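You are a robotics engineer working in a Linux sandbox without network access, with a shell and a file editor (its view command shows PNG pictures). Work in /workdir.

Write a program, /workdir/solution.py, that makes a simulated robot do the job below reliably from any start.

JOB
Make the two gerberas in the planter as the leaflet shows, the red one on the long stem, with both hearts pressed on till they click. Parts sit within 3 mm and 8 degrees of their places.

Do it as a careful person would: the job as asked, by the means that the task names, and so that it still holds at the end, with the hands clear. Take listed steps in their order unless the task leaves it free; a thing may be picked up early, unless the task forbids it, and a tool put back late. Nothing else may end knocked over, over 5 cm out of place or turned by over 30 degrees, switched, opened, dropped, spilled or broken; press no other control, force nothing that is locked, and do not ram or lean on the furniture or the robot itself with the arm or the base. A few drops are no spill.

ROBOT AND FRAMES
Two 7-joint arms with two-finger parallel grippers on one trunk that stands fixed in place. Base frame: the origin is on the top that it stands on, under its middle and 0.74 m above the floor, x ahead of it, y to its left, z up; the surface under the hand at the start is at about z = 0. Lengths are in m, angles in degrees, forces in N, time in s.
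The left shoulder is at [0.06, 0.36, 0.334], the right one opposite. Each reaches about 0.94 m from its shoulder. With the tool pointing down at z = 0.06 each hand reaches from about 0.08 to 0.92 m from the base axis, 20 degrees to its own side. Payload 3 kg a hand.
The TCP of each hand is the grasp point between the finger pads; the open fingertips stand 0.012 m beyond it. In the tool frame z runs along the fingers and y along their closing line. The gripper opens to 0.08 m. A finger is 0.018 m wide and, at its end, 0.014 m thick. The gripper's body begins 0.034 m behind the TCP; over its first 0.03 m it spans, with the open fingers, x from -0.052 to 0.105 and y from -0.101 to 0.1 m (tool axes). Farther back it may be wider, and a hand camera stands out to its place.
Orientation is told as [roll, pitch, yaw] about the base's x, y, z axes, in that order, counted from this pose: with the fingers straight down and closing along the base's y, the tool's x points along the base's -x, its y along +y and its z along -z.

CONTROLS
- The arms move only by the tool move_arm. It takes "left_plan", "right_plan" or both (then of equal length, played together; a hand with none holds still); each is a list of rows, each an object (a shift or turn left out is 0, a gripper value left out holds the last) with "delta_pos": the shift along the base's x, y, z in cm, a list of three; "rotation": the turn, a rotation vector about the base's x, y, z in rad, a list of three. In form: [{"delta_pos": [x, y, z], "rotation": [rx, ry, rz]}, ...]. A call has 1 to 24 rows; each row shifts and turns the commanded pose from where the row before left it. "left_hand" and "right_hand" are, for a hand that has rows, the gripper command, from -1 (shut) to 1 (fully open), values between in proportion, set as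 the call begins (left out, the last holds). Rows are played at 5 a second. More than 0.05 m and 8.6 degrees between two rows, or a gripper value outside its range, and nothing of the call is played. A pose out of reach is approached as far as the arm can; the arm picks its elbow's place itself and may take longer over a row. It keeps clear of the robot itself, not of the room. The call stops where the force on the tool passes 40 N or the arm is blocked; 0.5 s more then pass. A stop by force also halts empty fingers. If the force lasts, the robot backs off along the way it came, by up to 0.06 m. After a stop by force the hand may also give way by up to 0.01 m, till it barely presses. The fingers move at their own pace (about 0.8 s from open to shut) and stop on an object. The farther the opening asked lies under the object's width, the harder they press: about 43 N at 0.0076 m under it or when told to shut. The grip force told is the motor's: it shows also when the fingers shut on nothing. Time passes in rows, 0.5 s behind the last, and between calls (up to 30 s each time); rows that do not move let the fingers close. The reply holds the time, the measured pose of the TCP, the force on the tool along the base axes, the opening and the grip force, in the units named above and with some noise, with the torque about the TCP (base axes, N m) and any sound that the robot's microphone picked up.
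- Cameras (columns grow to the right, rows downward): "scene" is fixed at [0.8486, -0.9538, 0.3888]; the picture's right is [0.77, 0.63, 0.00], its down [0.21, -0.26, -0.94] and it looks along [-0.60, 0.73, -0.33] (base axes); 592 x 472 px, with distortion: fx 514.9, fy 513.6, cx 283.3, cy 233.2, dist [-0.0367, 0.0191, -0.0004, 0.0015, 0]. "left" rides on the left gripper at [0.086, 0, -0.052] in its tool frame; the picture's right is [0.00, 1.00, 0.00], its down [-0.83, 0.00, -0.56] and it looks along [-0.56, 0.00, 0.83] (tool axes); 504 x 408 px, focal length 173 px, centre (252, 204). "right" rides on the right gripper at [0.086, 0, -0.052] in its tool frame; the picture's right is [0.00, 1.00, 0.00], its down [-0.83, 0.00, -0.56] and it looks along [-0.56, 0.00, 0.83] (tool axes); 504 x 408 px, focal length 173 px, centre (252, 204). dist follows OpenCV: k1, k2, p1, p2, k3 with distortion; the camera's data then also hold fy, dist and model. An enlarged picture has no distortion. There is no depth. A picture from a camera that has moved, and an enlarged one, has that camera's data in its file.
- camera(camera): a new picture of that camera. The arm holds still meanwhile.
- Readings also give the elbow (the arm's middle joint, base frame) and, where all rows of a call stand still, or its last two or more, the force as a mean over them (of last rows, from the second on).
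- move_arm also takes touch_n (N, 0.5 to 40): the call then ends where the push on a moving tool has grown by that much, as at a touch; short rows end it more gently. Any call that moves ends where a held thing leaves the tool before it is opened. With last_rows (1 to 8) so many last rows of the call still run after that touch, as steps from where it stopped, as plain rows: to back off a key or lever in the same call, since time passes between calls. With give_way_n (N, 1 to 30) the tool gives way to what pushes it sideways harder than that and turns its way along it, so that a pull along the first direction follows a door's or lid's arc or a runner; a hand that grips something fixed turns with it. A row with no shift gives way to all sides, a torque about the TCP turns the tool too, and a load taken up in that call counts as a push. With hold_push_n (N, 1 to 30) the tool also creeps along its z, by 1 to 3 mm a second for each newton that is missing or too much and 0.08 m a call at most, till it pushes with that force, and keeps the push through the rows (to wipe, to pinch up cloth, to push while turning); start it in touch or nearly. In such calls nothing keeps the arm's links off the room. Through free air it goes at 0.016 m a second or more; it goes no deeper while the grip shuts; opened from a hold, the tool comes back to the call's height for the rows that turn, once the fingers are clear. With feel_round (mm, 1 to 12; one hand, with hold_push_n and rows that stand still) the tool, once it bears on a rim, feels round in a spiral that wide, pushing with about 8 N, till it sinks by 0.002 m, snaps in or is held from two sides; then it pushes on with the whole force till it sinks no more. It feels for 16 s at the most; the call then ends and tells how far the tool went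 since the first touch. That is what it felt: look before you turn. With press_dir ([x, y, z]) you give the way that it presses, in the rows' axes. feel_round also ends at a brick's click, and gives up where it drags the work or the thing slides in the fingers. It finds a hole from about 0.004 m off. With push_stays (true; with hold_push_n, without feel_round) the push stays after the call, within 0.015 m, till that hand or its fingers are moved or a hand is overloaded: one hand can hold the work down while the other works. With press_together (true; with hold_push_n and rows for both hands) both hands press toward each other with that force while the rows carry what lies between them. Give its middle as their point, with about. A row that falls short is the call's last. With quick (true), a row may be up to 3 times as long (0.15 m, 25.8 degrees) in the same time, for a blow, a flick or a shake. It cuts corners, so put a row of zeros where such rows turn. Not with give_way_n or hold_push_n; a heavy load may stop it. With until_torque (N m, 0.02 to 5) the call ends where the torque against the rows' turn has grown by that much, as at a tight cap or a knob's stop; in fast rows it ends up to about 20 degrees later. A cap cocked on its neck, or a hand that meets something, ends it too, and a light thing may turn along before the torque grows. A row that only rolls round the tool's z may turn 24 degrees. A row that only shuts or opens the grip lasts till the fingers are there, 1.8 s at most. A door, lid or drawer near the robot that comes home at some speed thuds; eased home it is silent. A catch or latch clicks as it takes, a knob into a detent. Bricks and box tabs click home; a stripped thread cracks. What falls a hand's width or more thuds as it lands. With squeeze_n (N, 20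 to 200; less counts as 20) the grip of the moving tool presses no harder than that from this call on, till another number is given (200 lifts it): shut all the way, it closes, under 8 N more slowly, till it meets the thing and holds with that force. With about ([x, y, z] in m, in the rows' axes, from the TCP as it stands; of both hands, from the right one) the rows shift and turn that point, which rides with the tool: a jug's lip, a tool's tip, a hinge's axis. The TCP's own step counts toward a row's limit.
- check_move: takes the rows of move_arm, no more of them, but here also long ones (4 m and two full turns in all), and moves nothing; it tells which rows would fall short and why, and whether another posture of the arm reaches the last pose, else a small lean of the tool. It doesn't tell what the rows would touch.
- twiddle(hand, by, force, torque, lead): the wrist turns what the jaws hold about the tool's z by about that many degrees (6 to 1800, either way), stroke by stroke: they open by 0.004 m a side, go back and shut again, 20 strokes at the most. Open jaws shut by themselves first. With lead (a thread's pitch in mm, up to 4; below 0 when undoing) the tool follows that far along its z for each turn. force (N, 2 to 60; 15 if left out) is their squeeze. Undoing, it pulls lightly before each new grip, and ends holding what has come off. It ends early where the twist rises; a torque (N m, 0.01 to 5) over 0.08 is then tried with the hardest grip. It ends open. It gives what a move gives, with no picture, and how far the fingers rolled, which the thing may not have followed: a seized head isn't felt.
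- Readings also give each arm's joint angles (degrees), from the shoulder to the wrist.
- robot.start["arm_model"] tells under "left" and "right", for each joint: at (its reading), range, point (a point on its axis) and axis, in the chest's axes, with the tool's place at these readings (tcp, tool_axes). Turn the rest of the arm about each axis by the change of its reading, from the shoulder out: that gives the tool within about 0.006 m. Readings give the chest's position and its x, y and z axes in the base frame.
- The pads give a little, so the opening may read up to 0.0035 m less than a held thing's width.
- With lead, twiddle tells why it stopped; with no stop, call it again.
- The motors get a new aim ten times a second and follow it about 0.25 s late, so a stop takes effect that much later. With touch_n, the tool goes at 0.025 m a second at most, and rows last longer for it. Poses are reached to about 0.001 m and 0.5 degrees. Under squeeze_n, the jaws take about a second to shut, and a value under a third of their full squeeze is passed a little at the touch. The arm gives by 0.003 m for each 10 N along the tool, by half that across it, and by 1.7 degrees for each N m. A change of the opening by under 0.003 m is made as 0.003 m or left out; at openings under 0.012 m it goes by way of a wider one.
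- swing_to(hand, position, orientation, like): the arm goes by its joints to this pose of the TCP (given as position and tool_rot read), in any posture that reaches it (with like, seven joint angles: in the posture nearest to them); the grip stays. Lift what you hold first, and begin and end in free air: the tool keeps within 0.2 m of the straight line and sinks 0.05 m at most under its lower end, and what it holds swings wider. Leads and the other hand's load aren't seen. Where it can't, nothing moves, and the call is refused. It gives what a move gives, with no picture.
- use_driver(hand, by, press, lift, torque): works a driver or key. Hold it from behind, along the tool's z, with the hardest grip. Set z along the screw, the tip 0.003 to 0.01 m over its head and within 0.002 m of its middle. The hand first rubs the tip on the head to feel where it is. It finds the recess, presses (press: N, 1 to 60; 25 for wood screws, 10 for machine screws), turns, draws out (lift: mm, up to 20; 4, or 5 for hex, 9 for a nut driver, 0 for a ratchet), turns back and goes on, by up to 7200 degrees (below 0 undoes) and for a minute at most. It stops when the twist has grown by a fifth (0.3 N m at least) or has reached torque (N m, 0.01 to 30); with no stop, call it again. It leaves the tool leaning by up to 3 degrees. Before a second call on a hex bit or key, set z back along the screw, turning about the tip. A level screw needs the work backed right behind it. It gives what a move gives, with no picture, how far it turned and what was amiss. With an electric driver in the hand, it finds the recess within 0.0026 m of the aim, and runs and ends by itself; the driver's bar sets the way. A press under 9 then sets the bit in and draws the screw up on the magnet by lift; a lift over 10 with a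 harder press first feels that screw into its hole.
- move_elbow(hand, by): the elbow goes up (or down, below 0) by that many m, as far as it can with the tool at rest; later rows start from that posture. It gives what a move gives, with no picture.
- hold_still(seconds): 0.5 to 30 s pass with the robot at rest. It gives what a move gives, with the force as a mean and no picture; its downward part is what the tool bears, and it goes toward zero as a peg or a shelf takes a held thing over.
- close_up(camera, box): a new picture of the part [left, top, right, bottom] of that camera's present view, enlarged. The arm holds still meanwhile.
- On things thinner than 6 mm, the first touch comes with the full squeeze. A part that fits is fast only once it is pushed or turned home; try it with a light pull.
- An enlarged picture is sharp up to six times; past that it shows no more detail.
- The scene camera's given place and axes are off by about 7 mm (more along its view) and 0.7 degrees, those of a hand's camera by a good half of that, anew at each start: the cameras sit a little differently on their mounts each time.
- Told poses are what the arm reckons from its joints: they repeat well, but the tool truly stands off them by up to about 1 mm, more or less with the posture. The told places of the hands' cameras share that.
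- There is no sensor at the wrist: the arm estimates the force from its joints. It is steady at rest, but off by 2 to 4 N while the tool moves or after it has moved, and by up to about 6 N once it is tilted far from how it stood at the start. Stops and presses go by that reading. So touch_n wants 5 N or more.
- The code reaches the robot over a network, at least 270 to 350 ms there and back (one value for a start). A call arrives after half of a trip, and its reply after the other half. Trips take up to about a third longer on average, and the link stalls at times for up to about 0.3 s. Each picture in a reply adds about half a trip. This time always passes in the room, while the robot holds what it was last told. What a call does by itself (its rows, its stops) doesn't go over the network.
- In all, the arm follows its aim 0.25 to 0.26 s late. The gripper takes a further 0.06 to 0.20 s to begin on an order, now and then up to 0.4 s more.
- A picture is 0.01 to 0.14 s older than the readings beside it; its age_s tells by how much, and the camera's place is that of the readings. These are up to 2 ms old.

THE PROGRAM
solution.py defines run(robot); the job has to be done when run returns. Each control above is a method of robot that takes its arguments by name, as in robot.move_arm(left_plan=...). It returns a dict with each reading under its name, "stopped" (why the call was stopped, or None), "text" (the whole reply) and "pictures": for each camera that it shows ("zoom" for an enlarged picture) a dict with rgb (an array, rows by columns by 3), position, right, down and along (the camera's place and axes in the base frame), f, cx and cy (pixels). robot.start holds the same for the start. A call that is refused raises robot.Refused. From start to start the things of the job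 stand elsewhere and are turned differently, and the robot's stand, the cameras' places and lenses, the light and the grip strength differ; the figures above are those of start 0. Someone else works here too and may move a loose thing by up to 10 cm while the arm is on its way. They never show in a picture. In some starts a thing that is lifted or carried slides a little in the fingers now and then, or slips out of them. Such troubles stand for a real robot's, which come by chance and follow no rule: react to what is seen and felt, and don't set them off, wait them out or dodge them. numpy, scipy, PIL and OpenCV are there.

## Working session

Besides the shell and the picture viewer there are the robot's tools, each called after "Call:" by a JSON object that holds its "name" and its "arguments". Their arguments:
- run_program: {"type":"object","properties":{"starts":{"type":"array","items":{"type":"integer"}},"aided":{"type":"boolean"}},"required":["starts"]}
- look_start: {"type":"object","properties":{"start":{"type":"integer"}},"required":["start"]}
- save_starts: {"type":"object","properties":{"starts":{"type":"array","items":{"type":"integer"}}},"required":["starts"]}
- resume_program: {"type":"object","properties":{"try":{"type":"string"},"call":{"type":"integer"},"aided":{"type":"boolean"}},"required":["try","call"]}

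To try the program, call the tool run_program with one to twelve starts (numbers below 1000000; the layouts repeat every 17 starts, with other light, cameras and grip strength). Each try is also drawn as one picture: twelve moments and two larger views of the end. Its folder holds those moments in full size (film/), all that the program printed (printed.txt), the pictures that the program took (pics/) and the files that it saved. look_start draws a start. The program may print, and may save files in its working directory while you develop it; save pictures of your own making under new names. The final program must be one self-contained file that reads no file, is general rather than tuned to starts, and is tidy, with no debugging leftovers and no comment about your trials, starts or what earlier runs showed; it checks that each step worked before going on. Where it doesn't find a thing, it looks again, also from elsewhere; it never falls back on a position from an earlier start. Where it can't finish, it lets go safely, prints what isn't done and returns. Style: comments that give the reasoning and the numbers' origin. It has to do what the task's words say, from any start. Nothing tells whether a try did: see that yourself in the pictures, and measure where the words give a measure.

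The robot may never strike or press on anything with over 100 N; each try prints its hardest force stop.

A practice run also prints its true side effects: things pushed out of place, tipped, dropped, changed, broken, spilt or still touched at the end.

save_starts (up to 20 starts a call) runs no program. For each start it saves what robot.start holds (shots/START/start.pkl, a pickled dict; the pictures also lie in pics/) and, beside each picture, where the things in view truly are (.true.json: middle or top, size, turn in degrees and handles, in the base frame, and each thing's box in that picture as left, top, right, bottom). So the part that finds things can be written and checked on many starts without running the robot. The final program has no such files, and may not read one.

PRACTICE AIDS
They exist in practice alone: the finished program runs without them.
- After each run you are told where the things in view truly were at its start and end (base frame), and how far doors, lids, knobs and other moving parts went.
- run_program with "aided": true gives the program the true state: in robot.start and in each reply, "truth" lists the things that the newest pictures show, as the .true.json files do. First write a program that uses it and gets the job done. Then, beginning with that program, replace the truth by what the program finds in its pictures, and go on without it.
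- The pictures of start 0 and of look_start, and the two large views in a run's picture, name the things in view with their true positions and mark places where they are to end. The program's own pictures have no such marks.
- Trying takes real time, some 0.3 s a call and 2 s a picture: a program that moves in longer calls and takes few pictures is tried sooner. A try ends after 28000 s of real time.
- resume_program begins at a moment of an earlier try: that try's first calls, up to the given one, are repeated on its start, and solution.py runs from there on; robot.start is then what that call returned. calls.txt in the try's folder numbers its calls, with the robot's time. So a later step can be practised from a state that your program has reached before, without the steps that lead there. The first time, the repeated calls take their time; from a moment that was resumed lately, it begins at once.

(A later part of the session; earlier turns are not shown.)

```bash
cd /workdir && cat src/b_plan.py
```

```text
# ---------------------------------------------------------------- the things

# Sizes as the kit measures in enlarged pictures; width is what the fingers close on.
Kind = namedtuple("Kind", "name colour radius height width")
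SHORT_STEM = Kind("short stem", "green", 0.0085, 0.131, 0.006)
LONG_STEM = Kind("long stem", "green", 0.0085, 0.166, 0.006)
SEPAL = Kind("sepal ring", "green", 0.0265, 0.011, 0.019)
LARGE_YELLOW = Kind("large yellow ring", "yellow", 0.0455, 0.011, 0.019)
LARGE_RED = Kind("large red ring", "red", 0.0455, 0.011, 0.019)
SMALL_YELLOW = Kind("small yellow ring", "yellow", 0.0325, 0.011, 0.019)
SMALL_RED = Kind("small red ring", "red", 0.0325, 0.011, 0.019)
HEART = Kind("heart", "brown", 0.0142, 0.014, 0.028)
STEMS = (SHORT_STEM, LONG_STEM)
COLOURS = ("yellow", "red")
# The leaflet's steps, each for the yellow and then the red flower: the hand then meets less in its way.
STEPS = (STEMS, (SEPAL, SEPAL), (LARGE_YELLOW, LARGE_RED), (SMALL_YELLOW, SMALL_RED), (HEART, HEART))
KINDS = tuple(dict.fromkeys(kind for step in STEPS for kind in step))

JAWS = 0.08
UPSIDE_DOWN = 2.2       # rad; in a grip beyond this angle, no pitch of the tool sets a part on its foot

PLANTER = np.array([0.214, 0.074, 0.052])
BLOCK = np.array([0.17, 0.06, 0.03])
SOCKET_DEPTH = 0.032
PETALS = 0.004          # how thick a ring is beside its hub
PIN = 0.041             # a stem's thin end above its collar, which takes the rings and the heart
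LEAFLET_WIDTH, LEAFLET_HEIGHT, LEAFLET_DEPTH = 0.42, 0.265, 0.19
LEAFLET_LEAN = np.radians(30)
STORE_FRONT, STORE_HEIGHT = 0.09, 0.11      # the strip along the wall, behind the leaflet's line, where tape and pens are kept


class Part:
    """A part of the kit: the middle of its top, and the way that its top faces."""

    def __init__(self, kind, point, axis=UP):
        self.kind, self.point, self.axis = kind, np.array(point, float), np.array(axis, float)
        self.width = kind.width     # between the fingers
        self.sure = True            # false after a fall or a move, until it has been looked at from close by

    def foot(self):
        return self.point - self.axis * self.kind.height

    def middle(self):
        return self.point - self.axis * self.kind.height / 2

    def stands(self):
        """Whether it is as the kit lays it out: upright, with its foot at the table."""
        return self.axis[2] > 0.999 and self.foot()[2] < 0.001

    def distance(self, points):
        if self.kind in STEMS:
            return to_rod(points, self.foot(), self.point, 0.007)
        return np.minimum(to_drum(points, self.foot(), self.kind.width / 2, self.kind.height, self.axis),
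                          to_drum(points, self.foot(), self.kind.radius, PETALS, self.axis))

    def corners(self):
        rim = circle(12) @ tipped(self.axis).T * (self.kind.radius + 0.004)
        return np.vstack([self.point + rim, self.foot() + rim])

    def balls(self):
        if self.kind in STEMS:
            return [(*p, 0.009) for p in np.linspace(self.foot() + 0.008 * self.axis, self.point, 9)]
        rim = circle(10) @ tipped(self.axis).T
        return [(*p, 0.009) for p in self.foot() + 0.005 * self.axis + rim * (self.kind.radius - 0.008)]


def upright_pitch(held):
    """The tool's pitch at which a held part stands upright."""
    return np.arctan2(held.axis[0], -held.axis[2])


def as_gripped(kind, pitch, shift=0.0, lowest=None):
    """Where a standing part is to lie in the tool's axes, for a tool at this pitch.

    With a shift along the closing line, the hand keeps off something and one finger sweeps the part in."""
    axis = np.array([np.sin(pitch), 0, -np.cos(pitch)])
    if kind in STEMS:
        return Part(kind, 0.018 * axis, axis)       # the pads then lie wholly on the pin and leave the collar in view
    # The fingers' lowest corner stays just over the table or the petals. A leaning finger
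    # is shifted, so that its 18 mm wide end crosses the part's axis nearer to that corner.
    lowest = lowest or (0.0025 if kind is HEART else PETALS + 0.0008)
    inset = 0.009 - 0.0045 * min(abs(pitch) / 0.45, 1)
    crossing = np.array([np.sign(pitch) * (inset - 0.009), shift, 0.012])
    return Part(kind, crossing + axis * (kind.height - lowest - inset * abs(np.sin(pitch))), axis)


def by_the_rim(kind, pitch):
    """The same for a part that is upside down or on its side, and is taken across its whole width.
    The pitch is again that at which it would stand upright."""
    axis, lean = np.array([np.sin(pitch), 0, -np.cos(pitch)]), pitch - np.pi * np.sign(pitch)
    if abs(pitch) > UPSIDE_DOWN:
        held = Part(kind, as_gripped(kind, lean, lowest=0.0022).foot(), axis)
    else:
        behind = kind.height / 2 if kind in STEMS + (HEART,) else kind.height - PETALS / 2
        held = Part(kind, np.array([0, 0, 0.0075]) + behind * axis, axis)
    held.width = 0.008 if kind in STEMS else min(2 * kind.radius, JAWS)
    if held.width == JAWS:
        # A large ring is wider than the jaws. It is wedged between their edges, with its middle 16 mm beyond these.
        held.point += 0.024 * np.cross(axis, CLOSING) * np.sign((lean or 1) if abs(pitch) > UPSIDE_DOWN else pitch)
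    return held


def box_corners(box, size):
    corners = np.array([(x, y, z) for x in (-0.5, 0.5) for y in (-0.5, 0.5) for z in (-1, 0)])
    return box[0] + corners * size @ turn(2, box[1]).T


class Room:
    """What stands on the table, as far as it is known."""

    def __init__(self):
        self.leaflet = None     # middle of its lower edge, the way to the wall, half its width
        self.planter = None     # middle of its top, yaw
        self.block = None
        self.parts = []
        self.floor = 0.0        # the height to keep above

    def leaflet_corners(self):
        middle, back, half = self.leaflet
        slope = LEAFLET_HEIGHT * (UP + back * np.tan(LEAFLET_LEAN))
        return np.array([middle + up * slope + side * half * np.cross(UP, back) for up in (0.02, 1) for side in (-1, 1)])

    def to_leaflet(self, points):
        """Distance to the leaflet, its prop and the strip along the wall."""
        middle, back, half = self.leaflet
        p = points - middle
        face = p[..., 2] * np.sin(LEAFLET_LEAN) - p @ back * np.cos(LEAFLET_LEAN)
        sheet = np.maximum.reduce([face, p[..., 2] - LEAFLET_HEIGHT, abs(p @ np.cross(UP, back)) - half]) - 0.004
        return np.minimum(sheet, np.maximum(STORE_FRONT - p @ back, p[..., 2] - STORE_HEIGHT))

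    def to_wall(self, points):
        """Distance to the wall behind the leaflet, which may stand 7 degrees askew to it."""
        middle, back, _ = self.leaflet
        p = points - middle
        return LEAFLET_DEPTH - p @ back - 0.12 * abs(p @ np.cross(UP, back))

    def ground(self, places):
        """The height of the table, the planter or the block at these places."""
        return np.maximum.reduce([size[2] * (to_box(level(places), level(box[0]), turn(2, box[1]), size / 2) < 0)
                                  for box, size in ((self.planter, PLANTER), (self.block, BLOCK)) if box])

    def distance(self, points, skip=()):
        found = [to_mast(points), self.to_leaflet(points)]
        for box, size in ((self.planter, PLANTER), (self.block, BLOCK)):
            if box is not None and not any(box is other for other in skip):
                found.append(to_box(points, level(box[0]) + UP * size[2] / 2, turn(2, box[1]), size / 2))
        found += [part.distance(points) for part in self.parts if not any(part is other for other in skip)]
        return np.minimum.reduce(found)


# ---------------------------------------------------------------- planning

AMPLE = 0.03            # a gap that covers swing_to's landing up to 5 degrees off the posture asked
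SCANT = 0.002           # the least gap at a place that has been measured from close by
PLAY = 0.08             # joints keep this far (4.5 degrees) off their stops, lest the arm swing its elbow to help them
YAWS = np.radians(np.arange(0, 360, 5))

# axes: the ways that the tool may be turned. places and aside give, for such axes, the TCP places that
# must be and one that had better be clear. scene: what gaps() has to know.
Route = namedtuple("Route", "axes places aside scene")
Posture = namedtuple("Posture", "worth gap q axes")


def between_balls(points, radii, others, other_radii):
    """For each ball, the gap to the nearest of some other balls (leading dimensions broadcast)."""
    square = dot(points, points)[..., None] + dot(others, others)[..., None, :]
    square = square - 2 * points @ np.swapaxes(others, -1, -2)
    return (np.sqrt(np.maximum(square, 0)) - other_radii).min(-1) - radii


def gaps(room, hand, q, load=(), skip=(), opening=None, other_q=None, low=False):
    """The least gap between an arm in postures q and everything else.

    Without other_q, only that of the other arm counts which can't be turned away.
    With low, the fingers and their load may come down to the table."""
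    arm, other = hand.arm, hand.other.arm
    balls, radii, link = arm.balls(q, hand.opening if opening is None else opening, load)
    b, r, k = balls[..., link >= 2, :], radii[link >= 2], link[link >= 2]
    # The wall can't be nearer than the shoulders' own room for turning.
    slack = max(0.2 - min(room.to_wall(arm.shoulder), room.to_wall(other.shoulder)), 0)
    gap = np.minimum.reduce([room.distance(b, skip), room.to_wall(b) + slack,
                             to_plinth(b, arm.shoulder), to_plinth(b, other.shoulder)]) - r
    # The table's height is certain, and so is the hand's at the end of a route.
    height = b[..., 2] - room.floor - r
    gap = np.minimum(gap, np.where(low & (k >= 5), 3 * height - 2 * SCANT + (k >= 7), height))
    # The guard is no solid thing, so a third of the gap will do there; it leaves the load alone.
    guard = np.minimum(to_guard(b, arm.shoulder), to_guard(b, other.shoulder)) - r
    gap = np.minimum(gap, np.where((k >= 5) & (k <= 7), 3 * guard, 1))
    # Between the arms the guard wants some 13 mm.
    if other_q is None:
        gap = np.minimum(gap, to_rod(b, other.shoulder - 0.2 * UP, other.shoulder, 0.085) - r)
    else:
        gap = np.minimum(gap, between_balls(b, r, *other.balls(other_q, 0.08)[:2]) - 0.013)
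    own = between_balls(b[..., k >= 5, :], r[k >= 5], balls[..., link <= 1, :], radii[link <= 1])
    # The arm may shift its elbow a little as it sees fit, so the links round it need 1 cm more.
    return np.minimum((gap - 0.01 * (k <= 3)).min(-1), own.min(-1))


def postures(room, hand, route):
    """Postures for following a route, the best first."""
    steep = (route.axes[:, 2, 2] < -0.5).all()
    swivels = np.radians([0, -15, 15, -30, 30, -50, 50] if steep else np.arange(-180, 180, 20))
    axes, swivel = np.repeat(route.axes, len(swivels), 0), np.tile(swivels, len(route.axes))
    places = np.array([np.broadcast_to(place, (len(axes), 3)) for place in route.places(axes)])
    q, free = hand.arm.solve(places[0], axes, swivel)
    ok = free > PLAY
    if not ok.any():
        return []
    q, axes, swivel, free = [q[ok]], axes[ok], swivel[ok], free[ok]
    for shift in np.diff(places[:, ok], axis=0):
        moved, play = hand.arm.track(q[-1], shift)
        q, free = q + [moved], np.minimum(free, play)
    q = np.array(q)
    gap = np.where(free > PLAY, np.minimum(gaps(room, hand, q, low=True, **route.scene).min(0), 0.06), -1)
    # Where this step has gone wrong before, and within some 25 degrees of that, the gap is trusted less.
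    for place, turned in hand.shunned:
        alike = np.exp(-(np.linalg.norm(axes - turned, axis=(1, 2)) / 0.6) ** 2)
        gap *= 0.25 ** (alike * (np.linalg.norm(places[-1, ok] - place, axis=1) < 0.03))
    # With its elbow high, the arm has the most room.
    sag = abs(swivel) + 0.7 * abs(q[-1, :, 4]) if steep else 4 * (0.65 - hand.arm.frames(q[-1])[3][0][:, 2])
    worth = (np.minimum(gap, AMPLE) + 0.1 * gap + 0.03 * np.minimum(free, 0.3)
             - 0.008 * sag - 0.0005 * abs(q[0, :, 6] - hand.q[6]))
    if route.aside:
        extra, free = hand.arm.track(q[0], route.aside(axes) - places[0, ok])
        worth += 0.4 * np.clip(gaps(room, hand, extra, low=True, **route.scene), 0, 0.02) * (free > PLAY)
    return [Posture(worth[i], gap[i], q[:, i], axes[i]) for i in np.argsort(-worth) if gap[i] > SCANT]


def high_stations(arm, rolls):
    """Postures with the tool pointing down from above the flowers, all round the shoulder."""
    stations = []
    for angle in np.radians(np.arange(-150, 151, 25)):
        ring = level(arm.shoulder) + np.array([r * heading(angle) + z * UP for r in (0.36, 0.52) for z in (0.3, 0.45)])
        solved, free = arm.solve(ring, tool_axes(angle), np.zeros(1))
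        stations += [np.append(q[:6], q7) for q in solved[free > PLAY] for q7 in rolls]
    return np.array(stations)


def joint_path(room, hand, goal, **scene):
    """Postures that lead to the goal by straight moves of the joints, or None.

    The direct move is tried first; else the shortest way over stations: above both ends, high above
    the table, and with some joints moved sooner than others. Only the legs that the search asks for are checked."""
    arm, start = hand.arm, hand.q
    scene = dict(scene, other_q=hand.other.q)
    stations = [start, goal]
    for q in (start, goal):
        tcp, axes = arm.frames(q)[6]
        ups = np.array([way * height for way in (UP, -axes[:, 2]) for height in (0.06, 0.13, 0.24)])
        for solved, free in (arm.solve(tcp + ups[:, None], axes, np.array([-0.5, 0, 0.5])), arm.track(q + np.zeros((6, 1)), ups)):
            stations += list(solved[free > PLAY])
    uneven = start + (goal - start) * np.random.default_rng(0).random((60, 7))
    stations = np.vstack([stations, high_stations(arm, (start[6], goal[6])), uneven])
    own_gap = gaps(room, hand, stations, **scene)
    for margin in (AMPLE, 0.018, 0.008):
        keep = np.flatnonzero((own_gap > margin) | (np.arange(len(stations)) < 2))
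        nodes, need = stations[keep], np.minimum(own_gap[keep] - 0.003, margin)
        cost = np.linalg.norm((nodes[:, None] - nodes) * [1, 1, 0.7, 0.7, 0.4, 0.4, 0.2], axis=-1) + 0.3
        checked = set()
        for _ in range(300):
            length, before = dijkstra(cost, indices=1, return_predecessors=True)
            if not np.isfinite(length[0]):
                break
            way = [0]
            while way[-1] != 1:
                way.append(before[way[-1]])
            for i, j in zip(way, way[1:]):
                if (i, j) not in checked:
                    line = np.linspace(nodes[i], nodes[j], int(abs(nodes[i] - nodes[j]).max() / 0.04) + 2)
                    # A tight end excuses a tight gap only near itself.
                    travel = np.linspace(0, cost[i, j] - 0.3, len(line))
                    least = np.minimum(np.minimum(need[i] + 0.04 * travel, need[j] + 0.04 * travel[::-1]), margin)
                    if (gaps(room, hand, line, **scene) < least).any():
                        cost[i, j] = cost[j, i] = 0         # 0 means no leg
                        break
                    checked.add((i, j))
            else:
                return nodes[way[1:]]
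    return None


def arms_apart(hand, q, theirs):
    """For each ball of an arm in postures q, its gap to the other arm in any of its postures."""
    others, other_radii, link = hand.other.arm.balls(theirs)
    others, other_radii = others[:, link >= 2].reshape(-1, 3), np.tile(other_radii[link >= 2], len(theirs))
    return between_balls(*hand.arm.balls(q, 0.08)[:2], others, other_radii)


def in_its_sweep(hand, q):
    """Whether an arm in postures q is within 4 cm of where the other shoulder (0.13 m wide of its axis) turns."""
    balls, radii, _ = hand.arm.balls(q, 0.08)
    shoulder = hand.other.arm.shoulder
    return (to_rod(balls, shoulder - 0.05 * UP, shoulder + 0.1 * UP, 0.13) - radii).min(-1) < 0.04


def held_high(q1, q7=0.0):
    """The arm raised over its shoulder, with the tool pointing down from 0.76 m: above all the work."""
    return np.array([q1, -0.15, 0, 1.0, 0, np.pi - 0.85, q7])


def rest_postures(room, hand, keep_clear):
    """Postures in which an idle arm waits, best first, with their gaps to the other arm's postures.
    What matters most is that the wide shoulder turns its narrow side to the work."""
    q = np.array([held_high(q1) for q1 in np.radians(np.arange(-130, 131, 10))])
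    free = gaps(room, hand, q, other_q=hand.other.q, opening=0.08)
    each = arms_apart(hand, q, keep_clear)
    # The shoulder (the first 8 balls) can't get far away; the rest of the arm should.
    worth = (np.minimum(each.min(1), 0.05) + 0.2 * np.minimum(each[:, 8:].min(1), 0.15) + 0.3 * np.minimum(free, 0.05)
             - 0.004 * abs(q[:, 0] - hand.q[0]))
    return [(q[i], each[i].min()) for i in np.argsort(-worth) if free[i] > 0.01]
```

```bash
cd /workdir && cat src/c_fit.py src/d_hand.py
```

```text
# ---------------------------------------------------------------- measuring by outlines

class View:
    """A picture with its camera: the eye's place, and right, down and along as columns."""

    def __init__(self, picture, eye, axes):
        self.rgb = np.asarray(picture["rgb"])
        self.eye, self.axes = eye, axes
        # The camera's data count from the picture's corner; here a pixel's middle is a whole number.
        self.f, self.middle = picture["f"], np.array([picture["cx"], picture["cy"]], float) - 0.5
        self.size = np.array(self.rgb.shape[1::-1])
        self.edge_maps = {}

    def pixels(self, points):
        local = (points - self.eye) @ self.axes
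        return local[..., :2] / np.maximum(local[..., 2:], 1e-3) * self.f + self.middle

    def rays(self, pixels):
        flat = (np.asarray(pixels, float) - self.middle) / self.f
        return unit(np.concatenate([flat, np.ones_like(flat[..., :1])], -1) @ self.axes.T)

    def at_height(self, pixels, z):
        rays = self.rays(pixels)
        return self.eye + rays * ((z - self.eye[2]) / np.minimum(rays[..., 2:], -1e-3))

    def scale(self, point):
        """Pixels to the metre at a point, or amid several."""
        return self.f / max(np.mean((point - self.eye) @ self.axes[:, 2]), 0.02)

    def edges(self, blur):
        """Edge direction as cosine and sine of twice its angle, weighted by how the edge stands out
        from its surroundings. Light, shade and which side is the brighter then don't matter."""
        blur = round(max(blur, 1.0) * 2) / 2
        if blur not in self.edge_maps:
            image = cv2.GaussianBlur(np.log(self.rgb.astype(np.float32) + 20), (0, 0), blur)
            dx, dy = (cv2.Sobel(image, cv2.CV_32F, i, 1 - i) * (blur / 8) for i in (1, 0))
            xx, yy, xy = (dx * dx).sum(2), (dy * dy).sum(2), (dx * dy).sum(2)
            # Steps of under about 3 % are grain.
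            usual = 0.5 * (xx + yy) + cv2.GaussianBlur(xx + yy, (0, 0), 2.5 * blur) + 0.012 ** 2
            self.edge_maps[blur] = np.dstack([xx - yy, 2 * xy]) / usual[..., None]
        return self.edge_maps[blur]


def looked_up(image, pixels):
    return map_coordinates(image, np.moveaxis(pixels, -1, 0)[::-1], order=1)


class Outline:
    """Edges of a round thing, with heights counted from a point on its axis.

    arcs: (radius, height, from, to, weight), in degrees from the side that faces the camera;
    sides: (radius, height, radius, height, weight), the two flanks between two circles;
    rough: how far the true edges stray from these; leaning: whether the thing may stand askew."""

    def __init__(self, arcs, sides=(), rough=0.00015, leaning=False):
        self.arcs, self.sides, self.rough, self.leaning = list(arcs), list(sides), rough, leaning

    def drawn(self, view, point, axis):
        """Pixels along the edges, and their weighted normals in the form that View.edges has. Poses may be arrays."""
        toward = view.eye - point
        toward = toward - axis * dot(toward, axis)[..., None]
        frame = np.stack([unit(toward), np.cross(axis, unit(toward)), axis + 0 * toward], -2)
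        points, tangents, weights = [], [], []
        for radius, height, first, last, weight in self.arcs:
            a = np.radians(np.arange(first + 5, last, 10))
            points.append(np.c_[radius * np.cos(a), radius * np.sin(a), height + 0 * a])
            tangents.append(np.c_[-np.sin(a), np.cos(a), 0 * a])
            weights.append(np.full(len(a), weight / len(a)))
        for r0, h0, r1, h1, weight in self.sides:
            # Flanks show only where the camera stands to the side of the thing.
            cos = min(max(r0, r1) / max(np.linalg.norm(toward, axis=-1).mean(), 1e-6), 1.0)
            for sin in (-np.sqrt(1 - cos * cos), np.sqrt(1 - cos * cos)):
                a, b = np.array([r0 * cos, r0 * sin, h0]), np.array([r1 * cos, r1 * sin, h1])
                points.append(np.linspace(a, b, 10))
                tangents.append(np.tile(unit(b - a), (10, 1)))
                weights.append(np.full(10, weight / 20 * (cos < 0.7)))
        points, weights = point[..., None, :] + np.concatenate(points) @ frame, np.concatenate(weights)
        pixels = view.pixels(points)
        tx, ty = np.moveaxis(unit(view.pixels(points + 1e-4 * np.concatenate(tangents) @ frame) - pixels), -1, 0)
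        return pixels, np.stack([ty * ty - tx * tx, -2 * tx * ty], -1) * (weights / weights.sum())[:, None]

    def match(self, view, point, axis, slack=0.0):
        """How well the picture bears the outline out there: about 0 for not at all, 1 for wholly."""
        pixels, normals = self.drawn(view, point, axis)
        edges = view.edges(max(self.rough, slack) * view.scale(point))
        return sum(dot(looked_up(edges[..., k], pixels), normals[..., k]) for k in (0, 1))

    def search(self, view, point, axis, reach):
        """The best match within reach across the line of sight: the ray to it, and how good it is."""
        pixels, normals = self.drawn(view, point, axis)
        scale = view.scale(point)
        n = int(min(reach * scale, 200)) + 2
        edges = np.pad(view.edges(max(self.rough, 0.0003) * scale), ((n, n), (n, n), (0, 0)))
        score = np.zeros((2 * n + 1, 2 * n + 1), np.float32)
        for (u, v), normal in zip(np.round(pixels).astype(int), normals.astype(np.float32)):
            if 0 <= u < view.size[0] and 0 <= v < view.size[1]:
                score += edges[v:v + 2 * n + 1, u:u + 2 * n + 1] @ normal
        v, u = np.unravel_index(np.argmax(score), score.shape)
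        return view.rays(view.pixels(point) + [u - n, v - n]), float(score[v, u])

    def polish(self, views, point, axis, shifts, leans=()):
        """The best match in all views near a pose, free along the given shifts and about the given
        axes of lean. Their lengths are the first steps, in m and rad."""
        shifts, leans = np.reshape(shifts, (-1, 3)), np.reshape(leans, (-1, 3))

        def pose(x):
            return point + x[:len(shifts)] @ shifts, unit(axis + np.cross(x[len(shifts):] @ leans, axis))

        def misfit(x):
            lean = x[len(shifts):]
            return 0.001 * lean @ lean - np.mean([self.match(view, *pose(x)) for view in views])

        n = len(shifts) + len(leans)
        best = minimize(misfit, np.zeros(n), method="Nelder-Mead",
                        options=dict(initial_simplex=np.vstack([np.zeros(n), np.eye(n)]), xatol=0.03, fatol=1e-3))
        return (*pose(best.x), -best.fun)

    def sight(self, view, point, axis, reach):
        """The ray to the thing's reference point, to a fraction of a pixel, and the match."""
        ray, _ = self.search(view, point, axis, reach)
        point = view.eye + ray * ((point - view.eye) @ axis / (ray @ axis))
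        point, _, match = self.polish([view], point, axis, 0.0002 * across(axis), 0.005 * across(axis) if self.leaning else ())
        return unit(point - view.eye), match


def meeting_point(eyes, rays, height, doubt):
    """The point nearest to some rays (each good to 0.2 mm), at a height known within the doubt."""
    rows = [np.eye(3) - np.outer(ray, ray) for ray in rays]
    a = np.vstack(rows + [UP * 0.0002 / doubt])
    b = np.concatenate([row @ eye for row, eye in zip(rows, eyes)] + [[height * 0.0002 / doubt]])
    point = np.linalg.lstsq(a, b, rcond=None)[0]
    return point, max(np.linalg.norm(row @ (point - eye)) for row, eye in zip(rows, eyes))


# Outlines, with radii and heights as fitted to enlarged pictures. Hub: 19 mm wide, a 6.4 mm hole and
# 0.5 mm chamfers. Heart: a fluted drum under a prickly dome. Socket: a brass funnel.
HUB_OUTLINE = Outline([(0.0095, -0.0005, -110, 110, 0.7), (0.009, 0, 0, 360, 0.7), (0.0032, -0.0005, 0, 360, 1),
                       (0.0037, 0, 110, 250, 0.2), (0.0095, -0.009, -70, 70, 0.2)])
HEART_OUTLINE = Outline([(0.014, -0.014, -90, 90, 1), (0.0133, -0.003, 100, 260, 0.6)],
                        [(0.014, -0.013, 0.014, -0.007, 0.3)], rough=0.0007)
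SOCKET_OUTLINE = Outline([(0.0079, -0.0003, 0, 360, 1), (0.0058, 0, 0, 360, 0.5), (0.0043, -0.0018, 0, 360, 1)])


def pin_outline(rings=0):
    """A stem's tip and pin, with its collar or the topmost of so many rings."""
    bare = PIN - rings * SEPAL.height
    below = (0.009 if rings else 0.0085, -bare, -140, 140, 1)
    return Outline([(0.0018, 0, 0, 360, 0.6), (0.003, -0.0018, 110, 250, 0.4), below],
                   [(0.003, 0.001 - bare, 0.003, -0.0018, 0.4 + 15 * bare)], leaning=True)


def stem_outline(kind):
    """A whole stem from its tip, with the shaft and the chamfered foot."""
    pin, foot = pin_outline(), -kind.height
    return Outline(pin.arcs + [(0.004, foot + 0.0017, -90, 90, 0.7), (0.0032, foot, -60, 60, 0.3)],
                   pin.sides + [(0.004, foot + 0.002, 0.004, foot + 0.03, 1), (0.004, foot + 0.03, 0.004, -0.06, 0.7)])


def outline_of(kind):
    return pin_outline() if kind in STEMS else HEART_OUTLINE if kind is HEART else HUB_OUTLINE


# ---------------------------------------------------------------- one arm, hand and camera

CAMERA = np.array([0.086, 0, -0.052])                       # in the tool's axes, as drawn
CAMERA_AXES = np.array([[0, 1, 0], [-0.8267, 0, -0.5626], [-0.5626, 0, 0.8267]]).T


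class Trouble(Exception):
    """A step did not work out; what was begun has to be taken up anew."""


class Refusal(Trouble):
    """The robot would not do as it was told, and nothing has moved."""


class Lost(Trouble):
    """A thing is not where it was last seen."""


class Slipped(Lost):
    """A part has dropped out of the fingers."""


class Hand:
    """Commands to one arm. The readings are shared with the other hand."""

    def __init__(self, robot, name, readings):
        self.robot, self.name, self.readings = robot, name, readings
        self.arm = Arm(name, robot.start)
        self.lens = robot.start["pictures"][name]
        self.other = None
        self.mount = np.zeros(6)        # how the camera sits off its drawn place: shift and turn, in its axes
        self.calibrated = False
        self.held = None                # the part in the fingers, in the tool's axes
        self.bias = 0                   # what to add to where its outline seems to be
        self.askew = False              # whether it has shown not to sit there as it should
        self.strain = np.zeros(3)       # how far the arm's aim lies beyond the tool, which bears on something
        self.sounds = ""
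        self.bound_for = None           # the tool's place and axes at the end of the route that it follows
        self.shunned = []               # such ends at which the present step has gone wrong

    @property
    def tcp(self):
        return np.array(self.readings[self.name + "_position"])

    @property
    def axes(self):
        return Rotation.from_euler("xyz", self.readings[self.name + "_tool_rot"], degrees=True).as_matrix() @ TOOL_DOWN

    @property
    def q(self):
        return np.radians(self.readings[self.name + "_joint angles"]) * self.arm.sign

    @property
    def opening(self):
        return self.readings[self.name + "_width"]

    @property
    def force(self):
        return np.array(self.readings[self.name + "_wrist_force"])

    def load(self):
        return self.held.balls() if self.held else ()

    def carried(self, part=None):
        """The held part, or another that is given in the tool's axes, in the base frame."""
        part = part or self.held
        return Part(part.kind, self.tcp + self.axes @ part.point, self.axes @ part.axis)

    def call(self, control, **arguments):
        try:
            reply = getattr(self.robot, control)(**arguments)
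        except self.robot.Refused as refusal:
            raise Refusal(f"{control} was refused: {refusal}") from None
        self.readings.update((key, reply[key]) for key in reply.keys() & self.readings.keys())
        self.sounds += str(reply.get("heard", ""))
        if self.held and ("left the tool" in str(reply.get("stopped")) or self.opening < 0.4 * self.held.width):
            kind, self.held, self.strain = self.held.kind, None, np.zeros(3)
            raise Slipped(f"the {kind.name} has slipped out of the fingers")
        return reply

    def rows(self, shift, spin=np.zeros(3), step=0.03):
        n = int(np.clip(np.ceil(max(np.linalg.norm(shift) / step, np.linalg.norm(spin) / 0.1)), 1, 24))
        return {self.name + "_plan": [{"delta_pos": (100 * shift / n).tolist(), "rotation": (spin / n).tolist()}] * n}

    def push(self, shift, force):
        """Move slowly against something, until the push has grown by the force. Tells whether the tool bears on it."""
        aim = self.tcp + self.strain + shift
        stopped = self.call("move_arm", touch_n=force, **self.rows(shift, step=0.002))["stopped"]
        self.strain = np.zeros(3) if stopped else aim - self.tcp
        return bool(stopped) or self.strain[2] < -0.0012

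    def go(self, tcp, axes=None, wary=False):
        """Move straight through free air; a wary move ends at a touch."""
        for _ in range(2):
            spin = np.zeros(3) if axes is None else Rotation.from_matrix(axes @ self.axes.T).as_rotvec()
            rows, self.strain = self.rows(tcp - self.tcp - self.strain, spin), np.zeros(3)
            stopped = self.call("move_arm", **rows, **(dict(touch_n=10) if wary else {}))["stopped"]
            if stopped:
                break
            if np.linalg.norm(tcp - self.tcp) < 0.003:
                return
        raise Trouble(f"the {self.name} hand did not get there: {stopped or 'out of reach'}")

    def rise(self, height):
        self.go(self.tcp + height * UP)

    def settle(self, place, spot=np.zeros(3)):
        """Bring a spot that rides with the tool within 0.7 mm of a place; the joints don't move by much less."""
        for _ in range(4):
            miss = place - self.tcp - self.axes @ spot
            if np.linalg.norm(miss) < 0.0007:
                return
            self.go(self.tcp + miss)

    def can_go(self, *places):
        """Whether the robot's own guard against meeting itself lets the hand go straight from place to place."""
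        rows = [row for shift in np.diff([self.tcp, *places], axis=0) for row in self.rows(shift)[self.name + "_plan"]]
        return not any("fall short" in key for key in self.call("check_move", **{self.name + "_plan": rows[:24]}))

    def swing(self, goal):
        """Move the joints straight to a posture, in legs short enough for swing_to's own limits."""
        self.strain = np.zeros(3)
        legs = int(np.ceil((abs(goal - self.q) / [0.8, 0.7, 0.9, 0.9, 1.2, 1.0, 2.2]).max()))
        for q in np.linspace(self.q, goal, legs + 1)[1:]:
            tcp, axes = self.arm.frames(q)[6]
            try:
                reply = self.call("swing_to", hand=self.name, position=tcp.tolist(), orientation=roll_pitch_yaw(axes),
                                  like=np.degrees(q * self.arm.sign).tolist())
            except Refusal:
                reply = self.trace(q)
            if reply["stopped"] or np.linalg.norm(tcp - self.tcp) > 0.01:
                raise Trouble(f"the {self.name} arm's swing was stopped: {reply['stopped']}")

    def trace(self, goal):
        """The same way in rows, which may pass nearer to the other arm than swing_to does."""
        tcp, axes = self.arm.frames(np.linspace(self.q, goal, 25))[6]
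        spins = Rotation.from_matrix(axes[1:] @ np.swapaxes(axes[:-1], 1, 2)).as_rotvec()
        plan = {self.name + "_plan": [{"delta_pos": (100 * shift).tolist(), "rotation": spin.tolist()}
                                      for shift, spin in zip(np.diff(tcp, axis=0), spins)]}
        if any("fall short" in key for key in self.call("check_move", **plan)):
            raise Trouble(f"the {self.name} arm would meet the robot itself")
        return self.call("move_arm", **plan)

    def grip(self, opening):
        self.call("move_arm", **{self.name + "_plan": [{}], self.name + "_hand": opening / 0.04 - 1})

    def holds(self, width):
        """The pads give, so the opening reads up to 3.5 mm under the width."""
        return -0.0036 < self.opening - width < 0.003

    def let_go(self, opening):
        self.held = None
        self.grip(opening)

    def clicked(self):
        return "snap" in self.sounds or "click" in self.sounds

    def shun(self):
        if self.bound_for:
            self.shunned.append(self.bound_for)
        self.bound_for = None

    def seated(self, eye, axes):
        """The camera's true place and axes, from those that it has as drawn."""
        return eye + axes @ self.mount[:3], axes @ Rotation.from_rotvec(self.mount[3:]).as_matrix()

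    def seen_through(self, picture):
        """A picture that this camera has just taken."""
        axes = np.column_stack([picture["right"], picture["down"], picture["along"]])
        return View(picture, *self.seated(self.tcp + axes @ (CAMERA @ CAMERA_AXES), axes))

    def look(self):
        return self.seen_through(self.call("camera", camera=self.name)["pictures"][self.name])

    def look_closely(self, places):
        """The whole picture at four times the size, with the detail filled in where these places are."""
        whole = self.look()
        width, height = whole.size
        rgb = cv2.resize(whole.rgb, None, fx=4, fy=4, interpolation=cv2.INTER_CUBIC)
        tiles, counts = np.unique(np.floor(whole.pixels(places) / whole.size * 4).astype(int), axis=0, return_counts=True)
        for (i, j), count in zip(tiles, counts):
            if 0 <= i < 4 and 0 <= j < 4 and count > 0.01 * len(places):
                box = (np.array([i, j, i + 1, j + 1]) * np.tile(whole.size, 2) / 4).tolist()
                tile = self.call("close_up", camera=self.name, box=box)["pictures"]["zoom"]["rgb"]
                area = rgb[j * height:(j + 1) * height, i * width:(i + 1) * width]
                # Each picture has its own exposure.
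                gain = np.median(area, (0, 1)) / np.maximum(np.median(tile, (0, 1)), 1)
                area[:] = np.clip(cv2.resize(np.asarray(tile), (width, height)) * gain, 0, 255)
        cx, cy = 4 * (whole.middle + 0.5)
        return View(dict(rgb=rgb, f=4 * whole.f, cx=cx, cy=cy), whole.eye, whole.axes)

    def look_at(self, points, margin):
        """An enlarged picture that holds these points with a margin round them."""
        right, down, along = (self.axes @ CAMERA_AXES).T
        whole = self.seen_through(dict(self.lens, right=right, down=down, along=along))
        points = np.reshape(points, (-1, 3))
        pixels, margin = whole.pixels(points), margin * max(map(whole.scale, points))
        # Six times is the most that shows more detail.
        half = whole.size * np.clip(((np.ptp(pixels, axis=0) / 2 + margin) / whole.size).max(), 1 / 12, 1 / 2)
        middle = np.clip((pixels.min(0) + pixels.max(0)) / 2, half, whole.size - half)
        box = np.r_[middle - half, middle + half].tolist()
        return self.seen_through(self.call("close_up", camera=self.name, box=box)["pictures"]["zoom"])

    def sighted(self, expected, flat):
        """A part between the fingers as the camera shows it, both in the tool's axes.
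        One view can't tell depth, so the part is taken to have moved only square to the direction flat."""
        part = self.carried(expected)
        view = (self.look_at([part.point, part.point - 0.06 * part.axis], 0.015) if part.kind in STEMS
                else self.look_at(part.point, part.kind.width + 0.003))
        ray, match = outline_of(part.kind).sight(view, part.point, part.axis, 0.008)
        if match < 0.3:
            self.askew = True
            raise Trouble(f"the {part.kind.name} is not between the fingers as it should be")
        flat = self.axes @ flat
        point = view.eye + ray * ((part.point - view.eye) @ flat / (ray @ flat))
        return Part(part.kind, (point - self.tcp) @ self.axes, expected.axis)

    def remeasure(self):
        """Find how the held part sits now. Its weight may have drawn it down along its axis,
        and a stem that has met something may have swung about the closing line, which the pads hold least."""
        held, part = self.held, self.carried()
        if held.kind not in STEMS:
            seen = self.sighted(Part(held.kind, held.point - self.bias, held.axis), np.cross(CLOSING, held.axis))
            held.point += held.axis * ((seen.point + self.bias - held.point) @ held.axis)
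            return
        outline, whole = stem_outline(held.kind), self.look_at([part.point, part.foot() - 0.03 * part.axis], 0.015)
        length = held.point @ held.axis
        pivot, lengths = held.point - length * held.axis, length + np.arange(-0.03, 0.005, 0.0005)[:, None]
        options = []
        for swing in np.radians(np.arange(-16, 16.1, 0.5) if self.askew else [0]):
            axis = turn(1, swing) @ held.axis
            tips = self.tcp + (pivot + lengths * axis) @ self.axes.T
            scores = outline.match(whole, tips, self.axes @ axis) - 0.3 * abs(swing)
            options.append((scores.max(), Part(held.kind, tips[scores.argmax()], self.axes @ axis)))
        part = max(options, key=lambda option: option[0])[1]
        views = [self.look_at([part.point, part.point - 0.06 * part.axis], 0.015), self.look_at(part.foot(), 0.03)]
        # The camera can't tell a shift towards itself from a lean, so the stem is taken to stay between the pads.
        shifts = 0.0003 * np.array([part.axis, self.axes[:, 1]])
        point, axis, _ = outline.polish(views, part.point, part.axis, shifts, 0.003 * across(part.axis))
        self.held = Part(held.kind, (point - self.tcp) @ self.axes, axis @ self.axes)
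```

```bash
cd /workdir && cat w2.py w7.py w6.py lg.py dev_log.py dev_run.py dev_inject.py dev_truth.py
```

```text
from dd import *
sel=[int(a) for a in sys.argv[1:]] or range(len(DATA))
for i in sel:
    d=DATA[i]; kind=K[d['kind']]; room=mkroom(d['state']); V=[unpack(v) for v in d['views']]; c=np.array(d['truth']['centre'])
    aim=d.get('aim',c+[.01,-.012,0]); s,p=Search(V,kind,room).best(aim,.05)
    print(i,d['kind'][:9],'t%d %.2f t%.0f'%(d['truth']['tilt'],s,np.degrees(np.arccos(p.axis[2]))),np.round((p.middle()-c)*1000).astype(int).tolist(),end=' | ')
from dd import *
def load(f):
    d=pickle.load(open(f,'rb')); return d,K[d['kind']],mkroom(d['state']),[unpack(v) for v in d['views']]
if __name__=='__main__':
  ims=[]
  for f in sys.argv[1:]:
    r,n=f.split(':'); d,kind,room,V=load(glob.glob(f'runs/{r}*/search{n}.pkl')[0]); S=Search(V,kind,room); s,p=S.best(d['aim'],d['reach']); print(f,round(s,2),p.middle().round(3),p.axis.round(2))
    for v,c in zip(V,S.colours):
        im=v.rgb.copy(); cv2.circle(im,tuple(v.pixels(p.middle()).astype(int).tolist()),int(kind.radius*v.scale(p.point)),(0,0,255),2); ims+=[im,np.uint8(np.dstack([c]*3)*255)]
  grid(ims,'g1.png',6,280,226)
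from mock import *
def setup(n,hearts=1):
    j=Job(Mock(n)); room_from_truth(j,truth(n)); j.room.parts=[]
    for f in (0,1):
        tip=j.sockets[f]+(STEMS[f].height-SOCKET_DEPTH)*UP; z=tip-PIN*UP
        P=[Part(STEMS[f],tip)]+[Part(STEPS[k][f],z+.011*k*UP) for k in(1,2,3)]+([Part(HEART,z+.047*UP)] if f<hearts else [])
        j.flowers[f].extend(P); j.room.parts+=P
    return j
if __name__=='__main__':
  for n in map(int,sys.argv[1:]):
    j=setup(n); room=j.room; m=room.planter[0]; u=unit(j.sockets[1]-j.sockets[0]); v=np.cross(UP,u); print('layout',n)
    for flip in (0,1):
      for y in (-.02,0,.02):
        row=''
        for x in (-.085,-.035,-.015,0,.015,.035,.085):
            c=m+x*u+y*v+.006*UP; ax=UP*(-1 if flip else 1); p=Part(HEART,c+.007*ax,ax); best=(-1,0)
            for pitch in (0,.25,.5,.68,.85,1.05,1.25,-.2,-.35,-.5,-.65,-.8,-.95):
                held=by_the_rim(HEART,pitch-np.pi*np.sign(pitch or 1)) if flip else as_gripped(HEART,pitch)
                for h in j.hands:
                    r=pick_route(p,held,j.supports(p))
                    if len(r.axes): best=max(best,(ease(room,h,r),pitch))
            row+=' %4.0f@%5.2f'%(best[0]*1000,best[1]) if best[0]>0 else '      -    '
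        print(flip,'%5.2f'%y,row,flush=True)
# lg.py RUN [first last] : compact log
import sys,re
L=open(sys.argv[1]+'/log.txt').read().split('\n'); a,b=(int(sys.argv[2]),int(sys.argv[3])) if len(sys.argv)>3 else (None,None); n=0; seen=set(); out=[]
for l in L:
    m=re.match(r'(\d+) \d+s (.*)',l)
    if m: n=int(m[1]); l=f'{n} {m[2]}'
    l=re.sub(r'; the commanded pose.*','',l).replace('move_arm ','').replace('the force on the tool changed by as much as was asked','touch')
    if a is None:
        if l.startswith('>>> odd'):
            if l in seen: continue
            seen.add(l); l=re.sub(r' yaw \S+| petal ring| flower|\[[^\[]*$','',l)
        if l.startswith('PICK'):
            m=re.match(r'PICK (.*) (\[.*\]) (\w)\w+ worth (\S+) pitch (\S+) (\w)\w+ tilt (\d+)',l)
            if m[6]=='T' and float(m[4])>.005: out.append(f"{n} {m[1].replace(' ring','')}"); continue
            l=f"PICK {m[1].replace(' ring','')} {m[2]} {m[3]} w{m[4]} p{m[5]} {m[6]} t{m[7]}"
        if l.startswith('>>> SEARCH'):
            m=re.match(r'>>> SEARCH (.*?) \[.*?\] score (\S+) (\[.*\]) tilt (\d+)',l); out.append(f"S{m[2]}"+(f" {m[3]} t{m[4]}" if m[4]!='0' and float(m[2])>1.1 else '')); continue
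        if l.startswith('SHORT'):
            c=int(re.search(r'calls (\d+)',l)[1]); out.append('ok' if c<7 else f'ok({c})'); continue
        if l.startswith(('PICK','>>>')) or l.startswith('REFUSED') and 'swing_to' not in l: out.append(f'{n} '+l.replace('>>> ','').replace('has slipped out of the fingers','SLIPPED')[:130])
        elif 'heard' in l: out.append(l.split('heard')[1][3:30].strip(" '}"))
    elif a<=n<=b and not ('check_move' in l and 'short' not in l) and 'look_closely' not in l:
        if len(sys.argv)<5: l=re.sub(r' q=\[.*?\]','',l)
        print(l[:420 if l.startswith('READ') else 200])
out=[o for i,o in enumerate(out) if not i or o!=out[i-1]]
if a is None: print(sys.argv[1][5:]+': '+re.sub(r' +',' ','; '.join(out))[:2500])

# ---- development only: a log of the calls
import pickle,time
class Logged:
    def __init__(self,robot):
        self.robot=robot; self.start=robot.start; self.Refused=robot.Refused; self.n=0; self.pics=0; self.truth=robot.start.get('truth'); self.file=open('log.txt','w'); self.t0=time.time()
    def __getattr__(self,name):
        def call(**k):
            import sys
            who=[]; f=sys._getframe(2)
            while f and len(who)<3:
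                if f.f_code.co_name not in('call','run','<lambda>','<module>','_run_code','_run_module_code','run_path','_run_module_as_main'): who.append(f.f_code.co_name)
                f=f.f_back
            try: r=getattr(self.robot,name)(**k)
            except self.Refused as e:
                print('REFUSED',name,e,k.get('hand'),np.round(k.get('position',0),3),np.round(k.get('like',0)),file=self.file,flush=True); raise
            self.n+=1
            if r.get('truth') is not None and r.get('pictures'): self.truth=r['truth']
            n=k.get('hand') or k.get('camera') or ('left' if 'left_plan' in k else 'right')
            line=f"{self.n} {time.time()-self.t0:.0f}s {name} {n} {'<'.join(who)}"
            if name in('camera','close_up'): self.pics+=1; line+=f' #{self.pics}'
            if n+'_position' in r:
                line+=f" t={r['clock']} {r[n+'_position']} {r[n+'_tool_rot']} F{r[n+'_wrist_force']} w={r[n+'_width']} q={np.round(r[n+'_joint angles']).astype(int).tolist()}".replace(', ',',')
                if 'like' in k: line+=' dq=%.1f'%abs(np.array(k['like'])-r[n+'_joint angles']).max()
            extra={a:b for a,b in r.items() if a not in self.start and 'mean' not in a and a not in('truth','pictures','taken','every row is in reach') and 'allow a turn' not in a and 'times' not in a}
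            print(line,r.get('stopped') or '',extra or '',file=self.file,flush=True)
            return r
        return call

import sys
def note(*a): print(*a,file=LOG[0].file,flush=True)
LOG=[]
_print=print
def print(*a,**k):
    _print(*a,**k)
    if 'file' not in k: _print('>>>',*a,file=LOG[0].file,flush=True)
_sight=Outline.sight
def sight(self,view,point,axis,reach):
    ray,m=_sight(self,view,point,axis,reach); d=point-view.eye; off=ray*(d@axis/(ray@axis))-d; who=sys._getframe(1).f_code.co_name
    LOG[0].cases.append(dict(pic=LOG[0].pics,eye=view.eye,axes=view.axes,f=view.f,middle=view.middle,point=point,axis=axis,reach=reach,who=who,match=m,outline=(self.arcs,self.sides,self.rough,self.leaning)))
    note('   sight %.2f'%m,(off*1000).round(1),who); return ray,m
Outline.sight=sight
def odd():
    for t in LOG[0].truth or []:
        if t['name'] in NAMES and t['tilt']>3: note('>>> odd',t['name'],t['centre'],'yaw',t['yaw'],'tilt',t['tilt'],t['foot_top_z'])
_read=Bench.read
def read(self,views):
    r=_read(self,views); note('READ',r,[(p.kind.name[:9],*p.point[:2].round(3).tolist()) for p in self.loose()],np.round(self.room.planter[0],3) if self.room.planter else None); odd(); return r
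Bench.read=read
_pick=Job.pick
def pick(self,part,g): note('PICK',part.kind.name,part.point.round(3),g.hand.name,'worth %.3f'%g.worth,'pitch %.2f'%upright_pitch(g.held),g.direct,'tilt %.0f'%np.degrees(np.arccos(part.axis[2]))); return _pick(self,part,g)
Job.pick=pick
_rem=Hand.remeasure
def remeasure(self):
    p,a=self.held.point.copy(),self.held.axis.copy(); _rem(self)
    note('SLIDE',((self.held.point-p)*1000).round(1),np.degrees(self.held.axis-a).round(1))
Hand.remeasure=remeasure
_lower=Job.lower
def lower(self,hand,mouth,depth):
    n=LOG[0].n; _lower(self,hand,mouth,depth); note('SHORT',hand.held.kind.name,round(1000*(hand.carried().foot()[2]-mouth[2]+depth),1),'calls',LOG[0].n-n,'off',(1000*(hand.carried().foot()-mouth)[:2]).round(1))
Job.lower=lower
_run=run
def run(robot):
    LOG.append(Logged(robot)); LOG[0].cases=[]
    try: _run(LOG[0])
    finally: pickle.dump(LOG[0].cases,open('cases.pkl','wb'))
_best=Search.best
def best(self,place,reach):
    s,p=_best(self,place,reach); note('>>> SEARCH',self.kind.name,place.round(3),'score %.2f'%s,p.middle().round(3),'tilt %.0f'%np.degrees(np.arccos(p.axis[2])),'pics',LOG[0].pics); odd()
    r=self.room; pickle.dump(dict(kind=self.kind.name,aim=place,reach=reach,views=[dict(jpg=cv2.imencode('.png',v.rgb)[1],eye=v.eye,axes=v.axes,f=v.f,middle=v.middle) for v in self.views],
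        state=dict(leaflet=r.leaflet,planter=r.planter,block=r.block,parts=[(p.kind.name,p.point,p.axis) for p in r.parts])),open('search%d.pkl'%LOG[0].n,'wb'))
    return s,p
Search.best=best

# ---- development only: let parts fall on purpose
RNG=[None]; BUDGET={}
_call=Hand.call
def call(self,control,**k):
    if RNG[0] is None: RNG[0]=np.random.default_rng(int(abs(self.robot.start['pictures']['scene']['position'][0])*1e6)+SEED)
    who=sys._getframe(1).f_code.co_name; up=[f.name for f in __import__('traceback').extract_stack()]
    if self.held and 'place' in up and who in('swing','go') and 'lower' not in up and self.carried().foot()[2]>.09:
        kind=self.held.kind; n=BUDGET.get(kind,0)
        if n<(2 if kind in(SEPAL,HEART) else 1) and RNG[0].random()<(P_STEM if kind in STEMS else P_DROP):
            BUDGET[kind]=n+1; d=(np.array(k['position'])-self.tcp) if 'position' in k else np.zeros(3); d=d*min(1,.06/max(np.linalg.norm(d),1e-6))
            note('>>> INJECT',kind.name,self.tcp.round(3),'from socket %.3f'%min(apart(self.tcp,s) for s in JOB[0].sockets))
            _call(self,'move_arm',**self.rows(d,step=.02),**{self.name+'_hand':(self.held.width+.01)/.04-1}); self.grip(0)
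    return _call(self,control,**k)
Hand.call=call
JOB=[]; _work=Job.work
def work(self): JOB.append(self); _work(self)
Job.work=work
SEED,P_DROP,P_STEM=0,.3,.05

# ---- development only: the room from the true state
NAMES={'short green stem':SHORT_STEM,'long green stem':LONG_STEM,'green sepal ring':SEPAL,'large yellow petal ring':LARGE_YELLOW,'large red petal ring':LARGE_RED,'small yellow petal ring':SMALL_YELLOW,'small red petal ring':SMALL_RED,'brown flower heart':HEART}
def room_from_truth(job,T,first=True):
    room=job.room
    for t in T:
        c=np.array(t['centre']); yaw=np.radians(t['yaw'])
        if t['name']=='leaflet':
            back=heading(yaw+np.pi/2); back*=np.sign(back@c)
            room.leaflet=(level(c)-back*0.0965,back,0.215)
        elif t['name']=='stick planter':
            if room.planter is None or apart(room.planter[0],c)>0.004:
                room.planter=(level(c)+UP*.052,yaw)
                s=[room.planter[0]+k*0.0595*heading(yaw) for k in(-1,1)]
                job.sockets=sorted(s,key=lambda p:p[1])
        elif t['name']=='stem block': room.block=(level(c)+UP*.03,yaw)
        elif t['name'] in NAMES:
            k=NAMES[t['name']]; p=level(c)+UP*k.height
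            if t['foot_top_z'][0]>0.01 or t['tilt']>10: continue
            old=[o for o in job.loose(k) if apart(o.point,p)<0.12]
            if old and (not first or min(apart(o.point,p) for o in old)<.01): min(old,key=lambda o:apart(o.point,p)).point=p
            elif not any(h.held and h.held.kind is k and apart(h.tcp,p)<0.02 for h in job.hands): room.parts.append(Part(k,p))
    if first:
        m,b,_=room.leaflet; pts=[p.point for p in room.parts]+[m+k*.21*np.cross(UP,b) for k in(-1,1)]+[h.arm.shoulder for h in job.hands]
        job.table=cv2.convexHull(np.array(pts,np.float32)[:,:2].copy())
```

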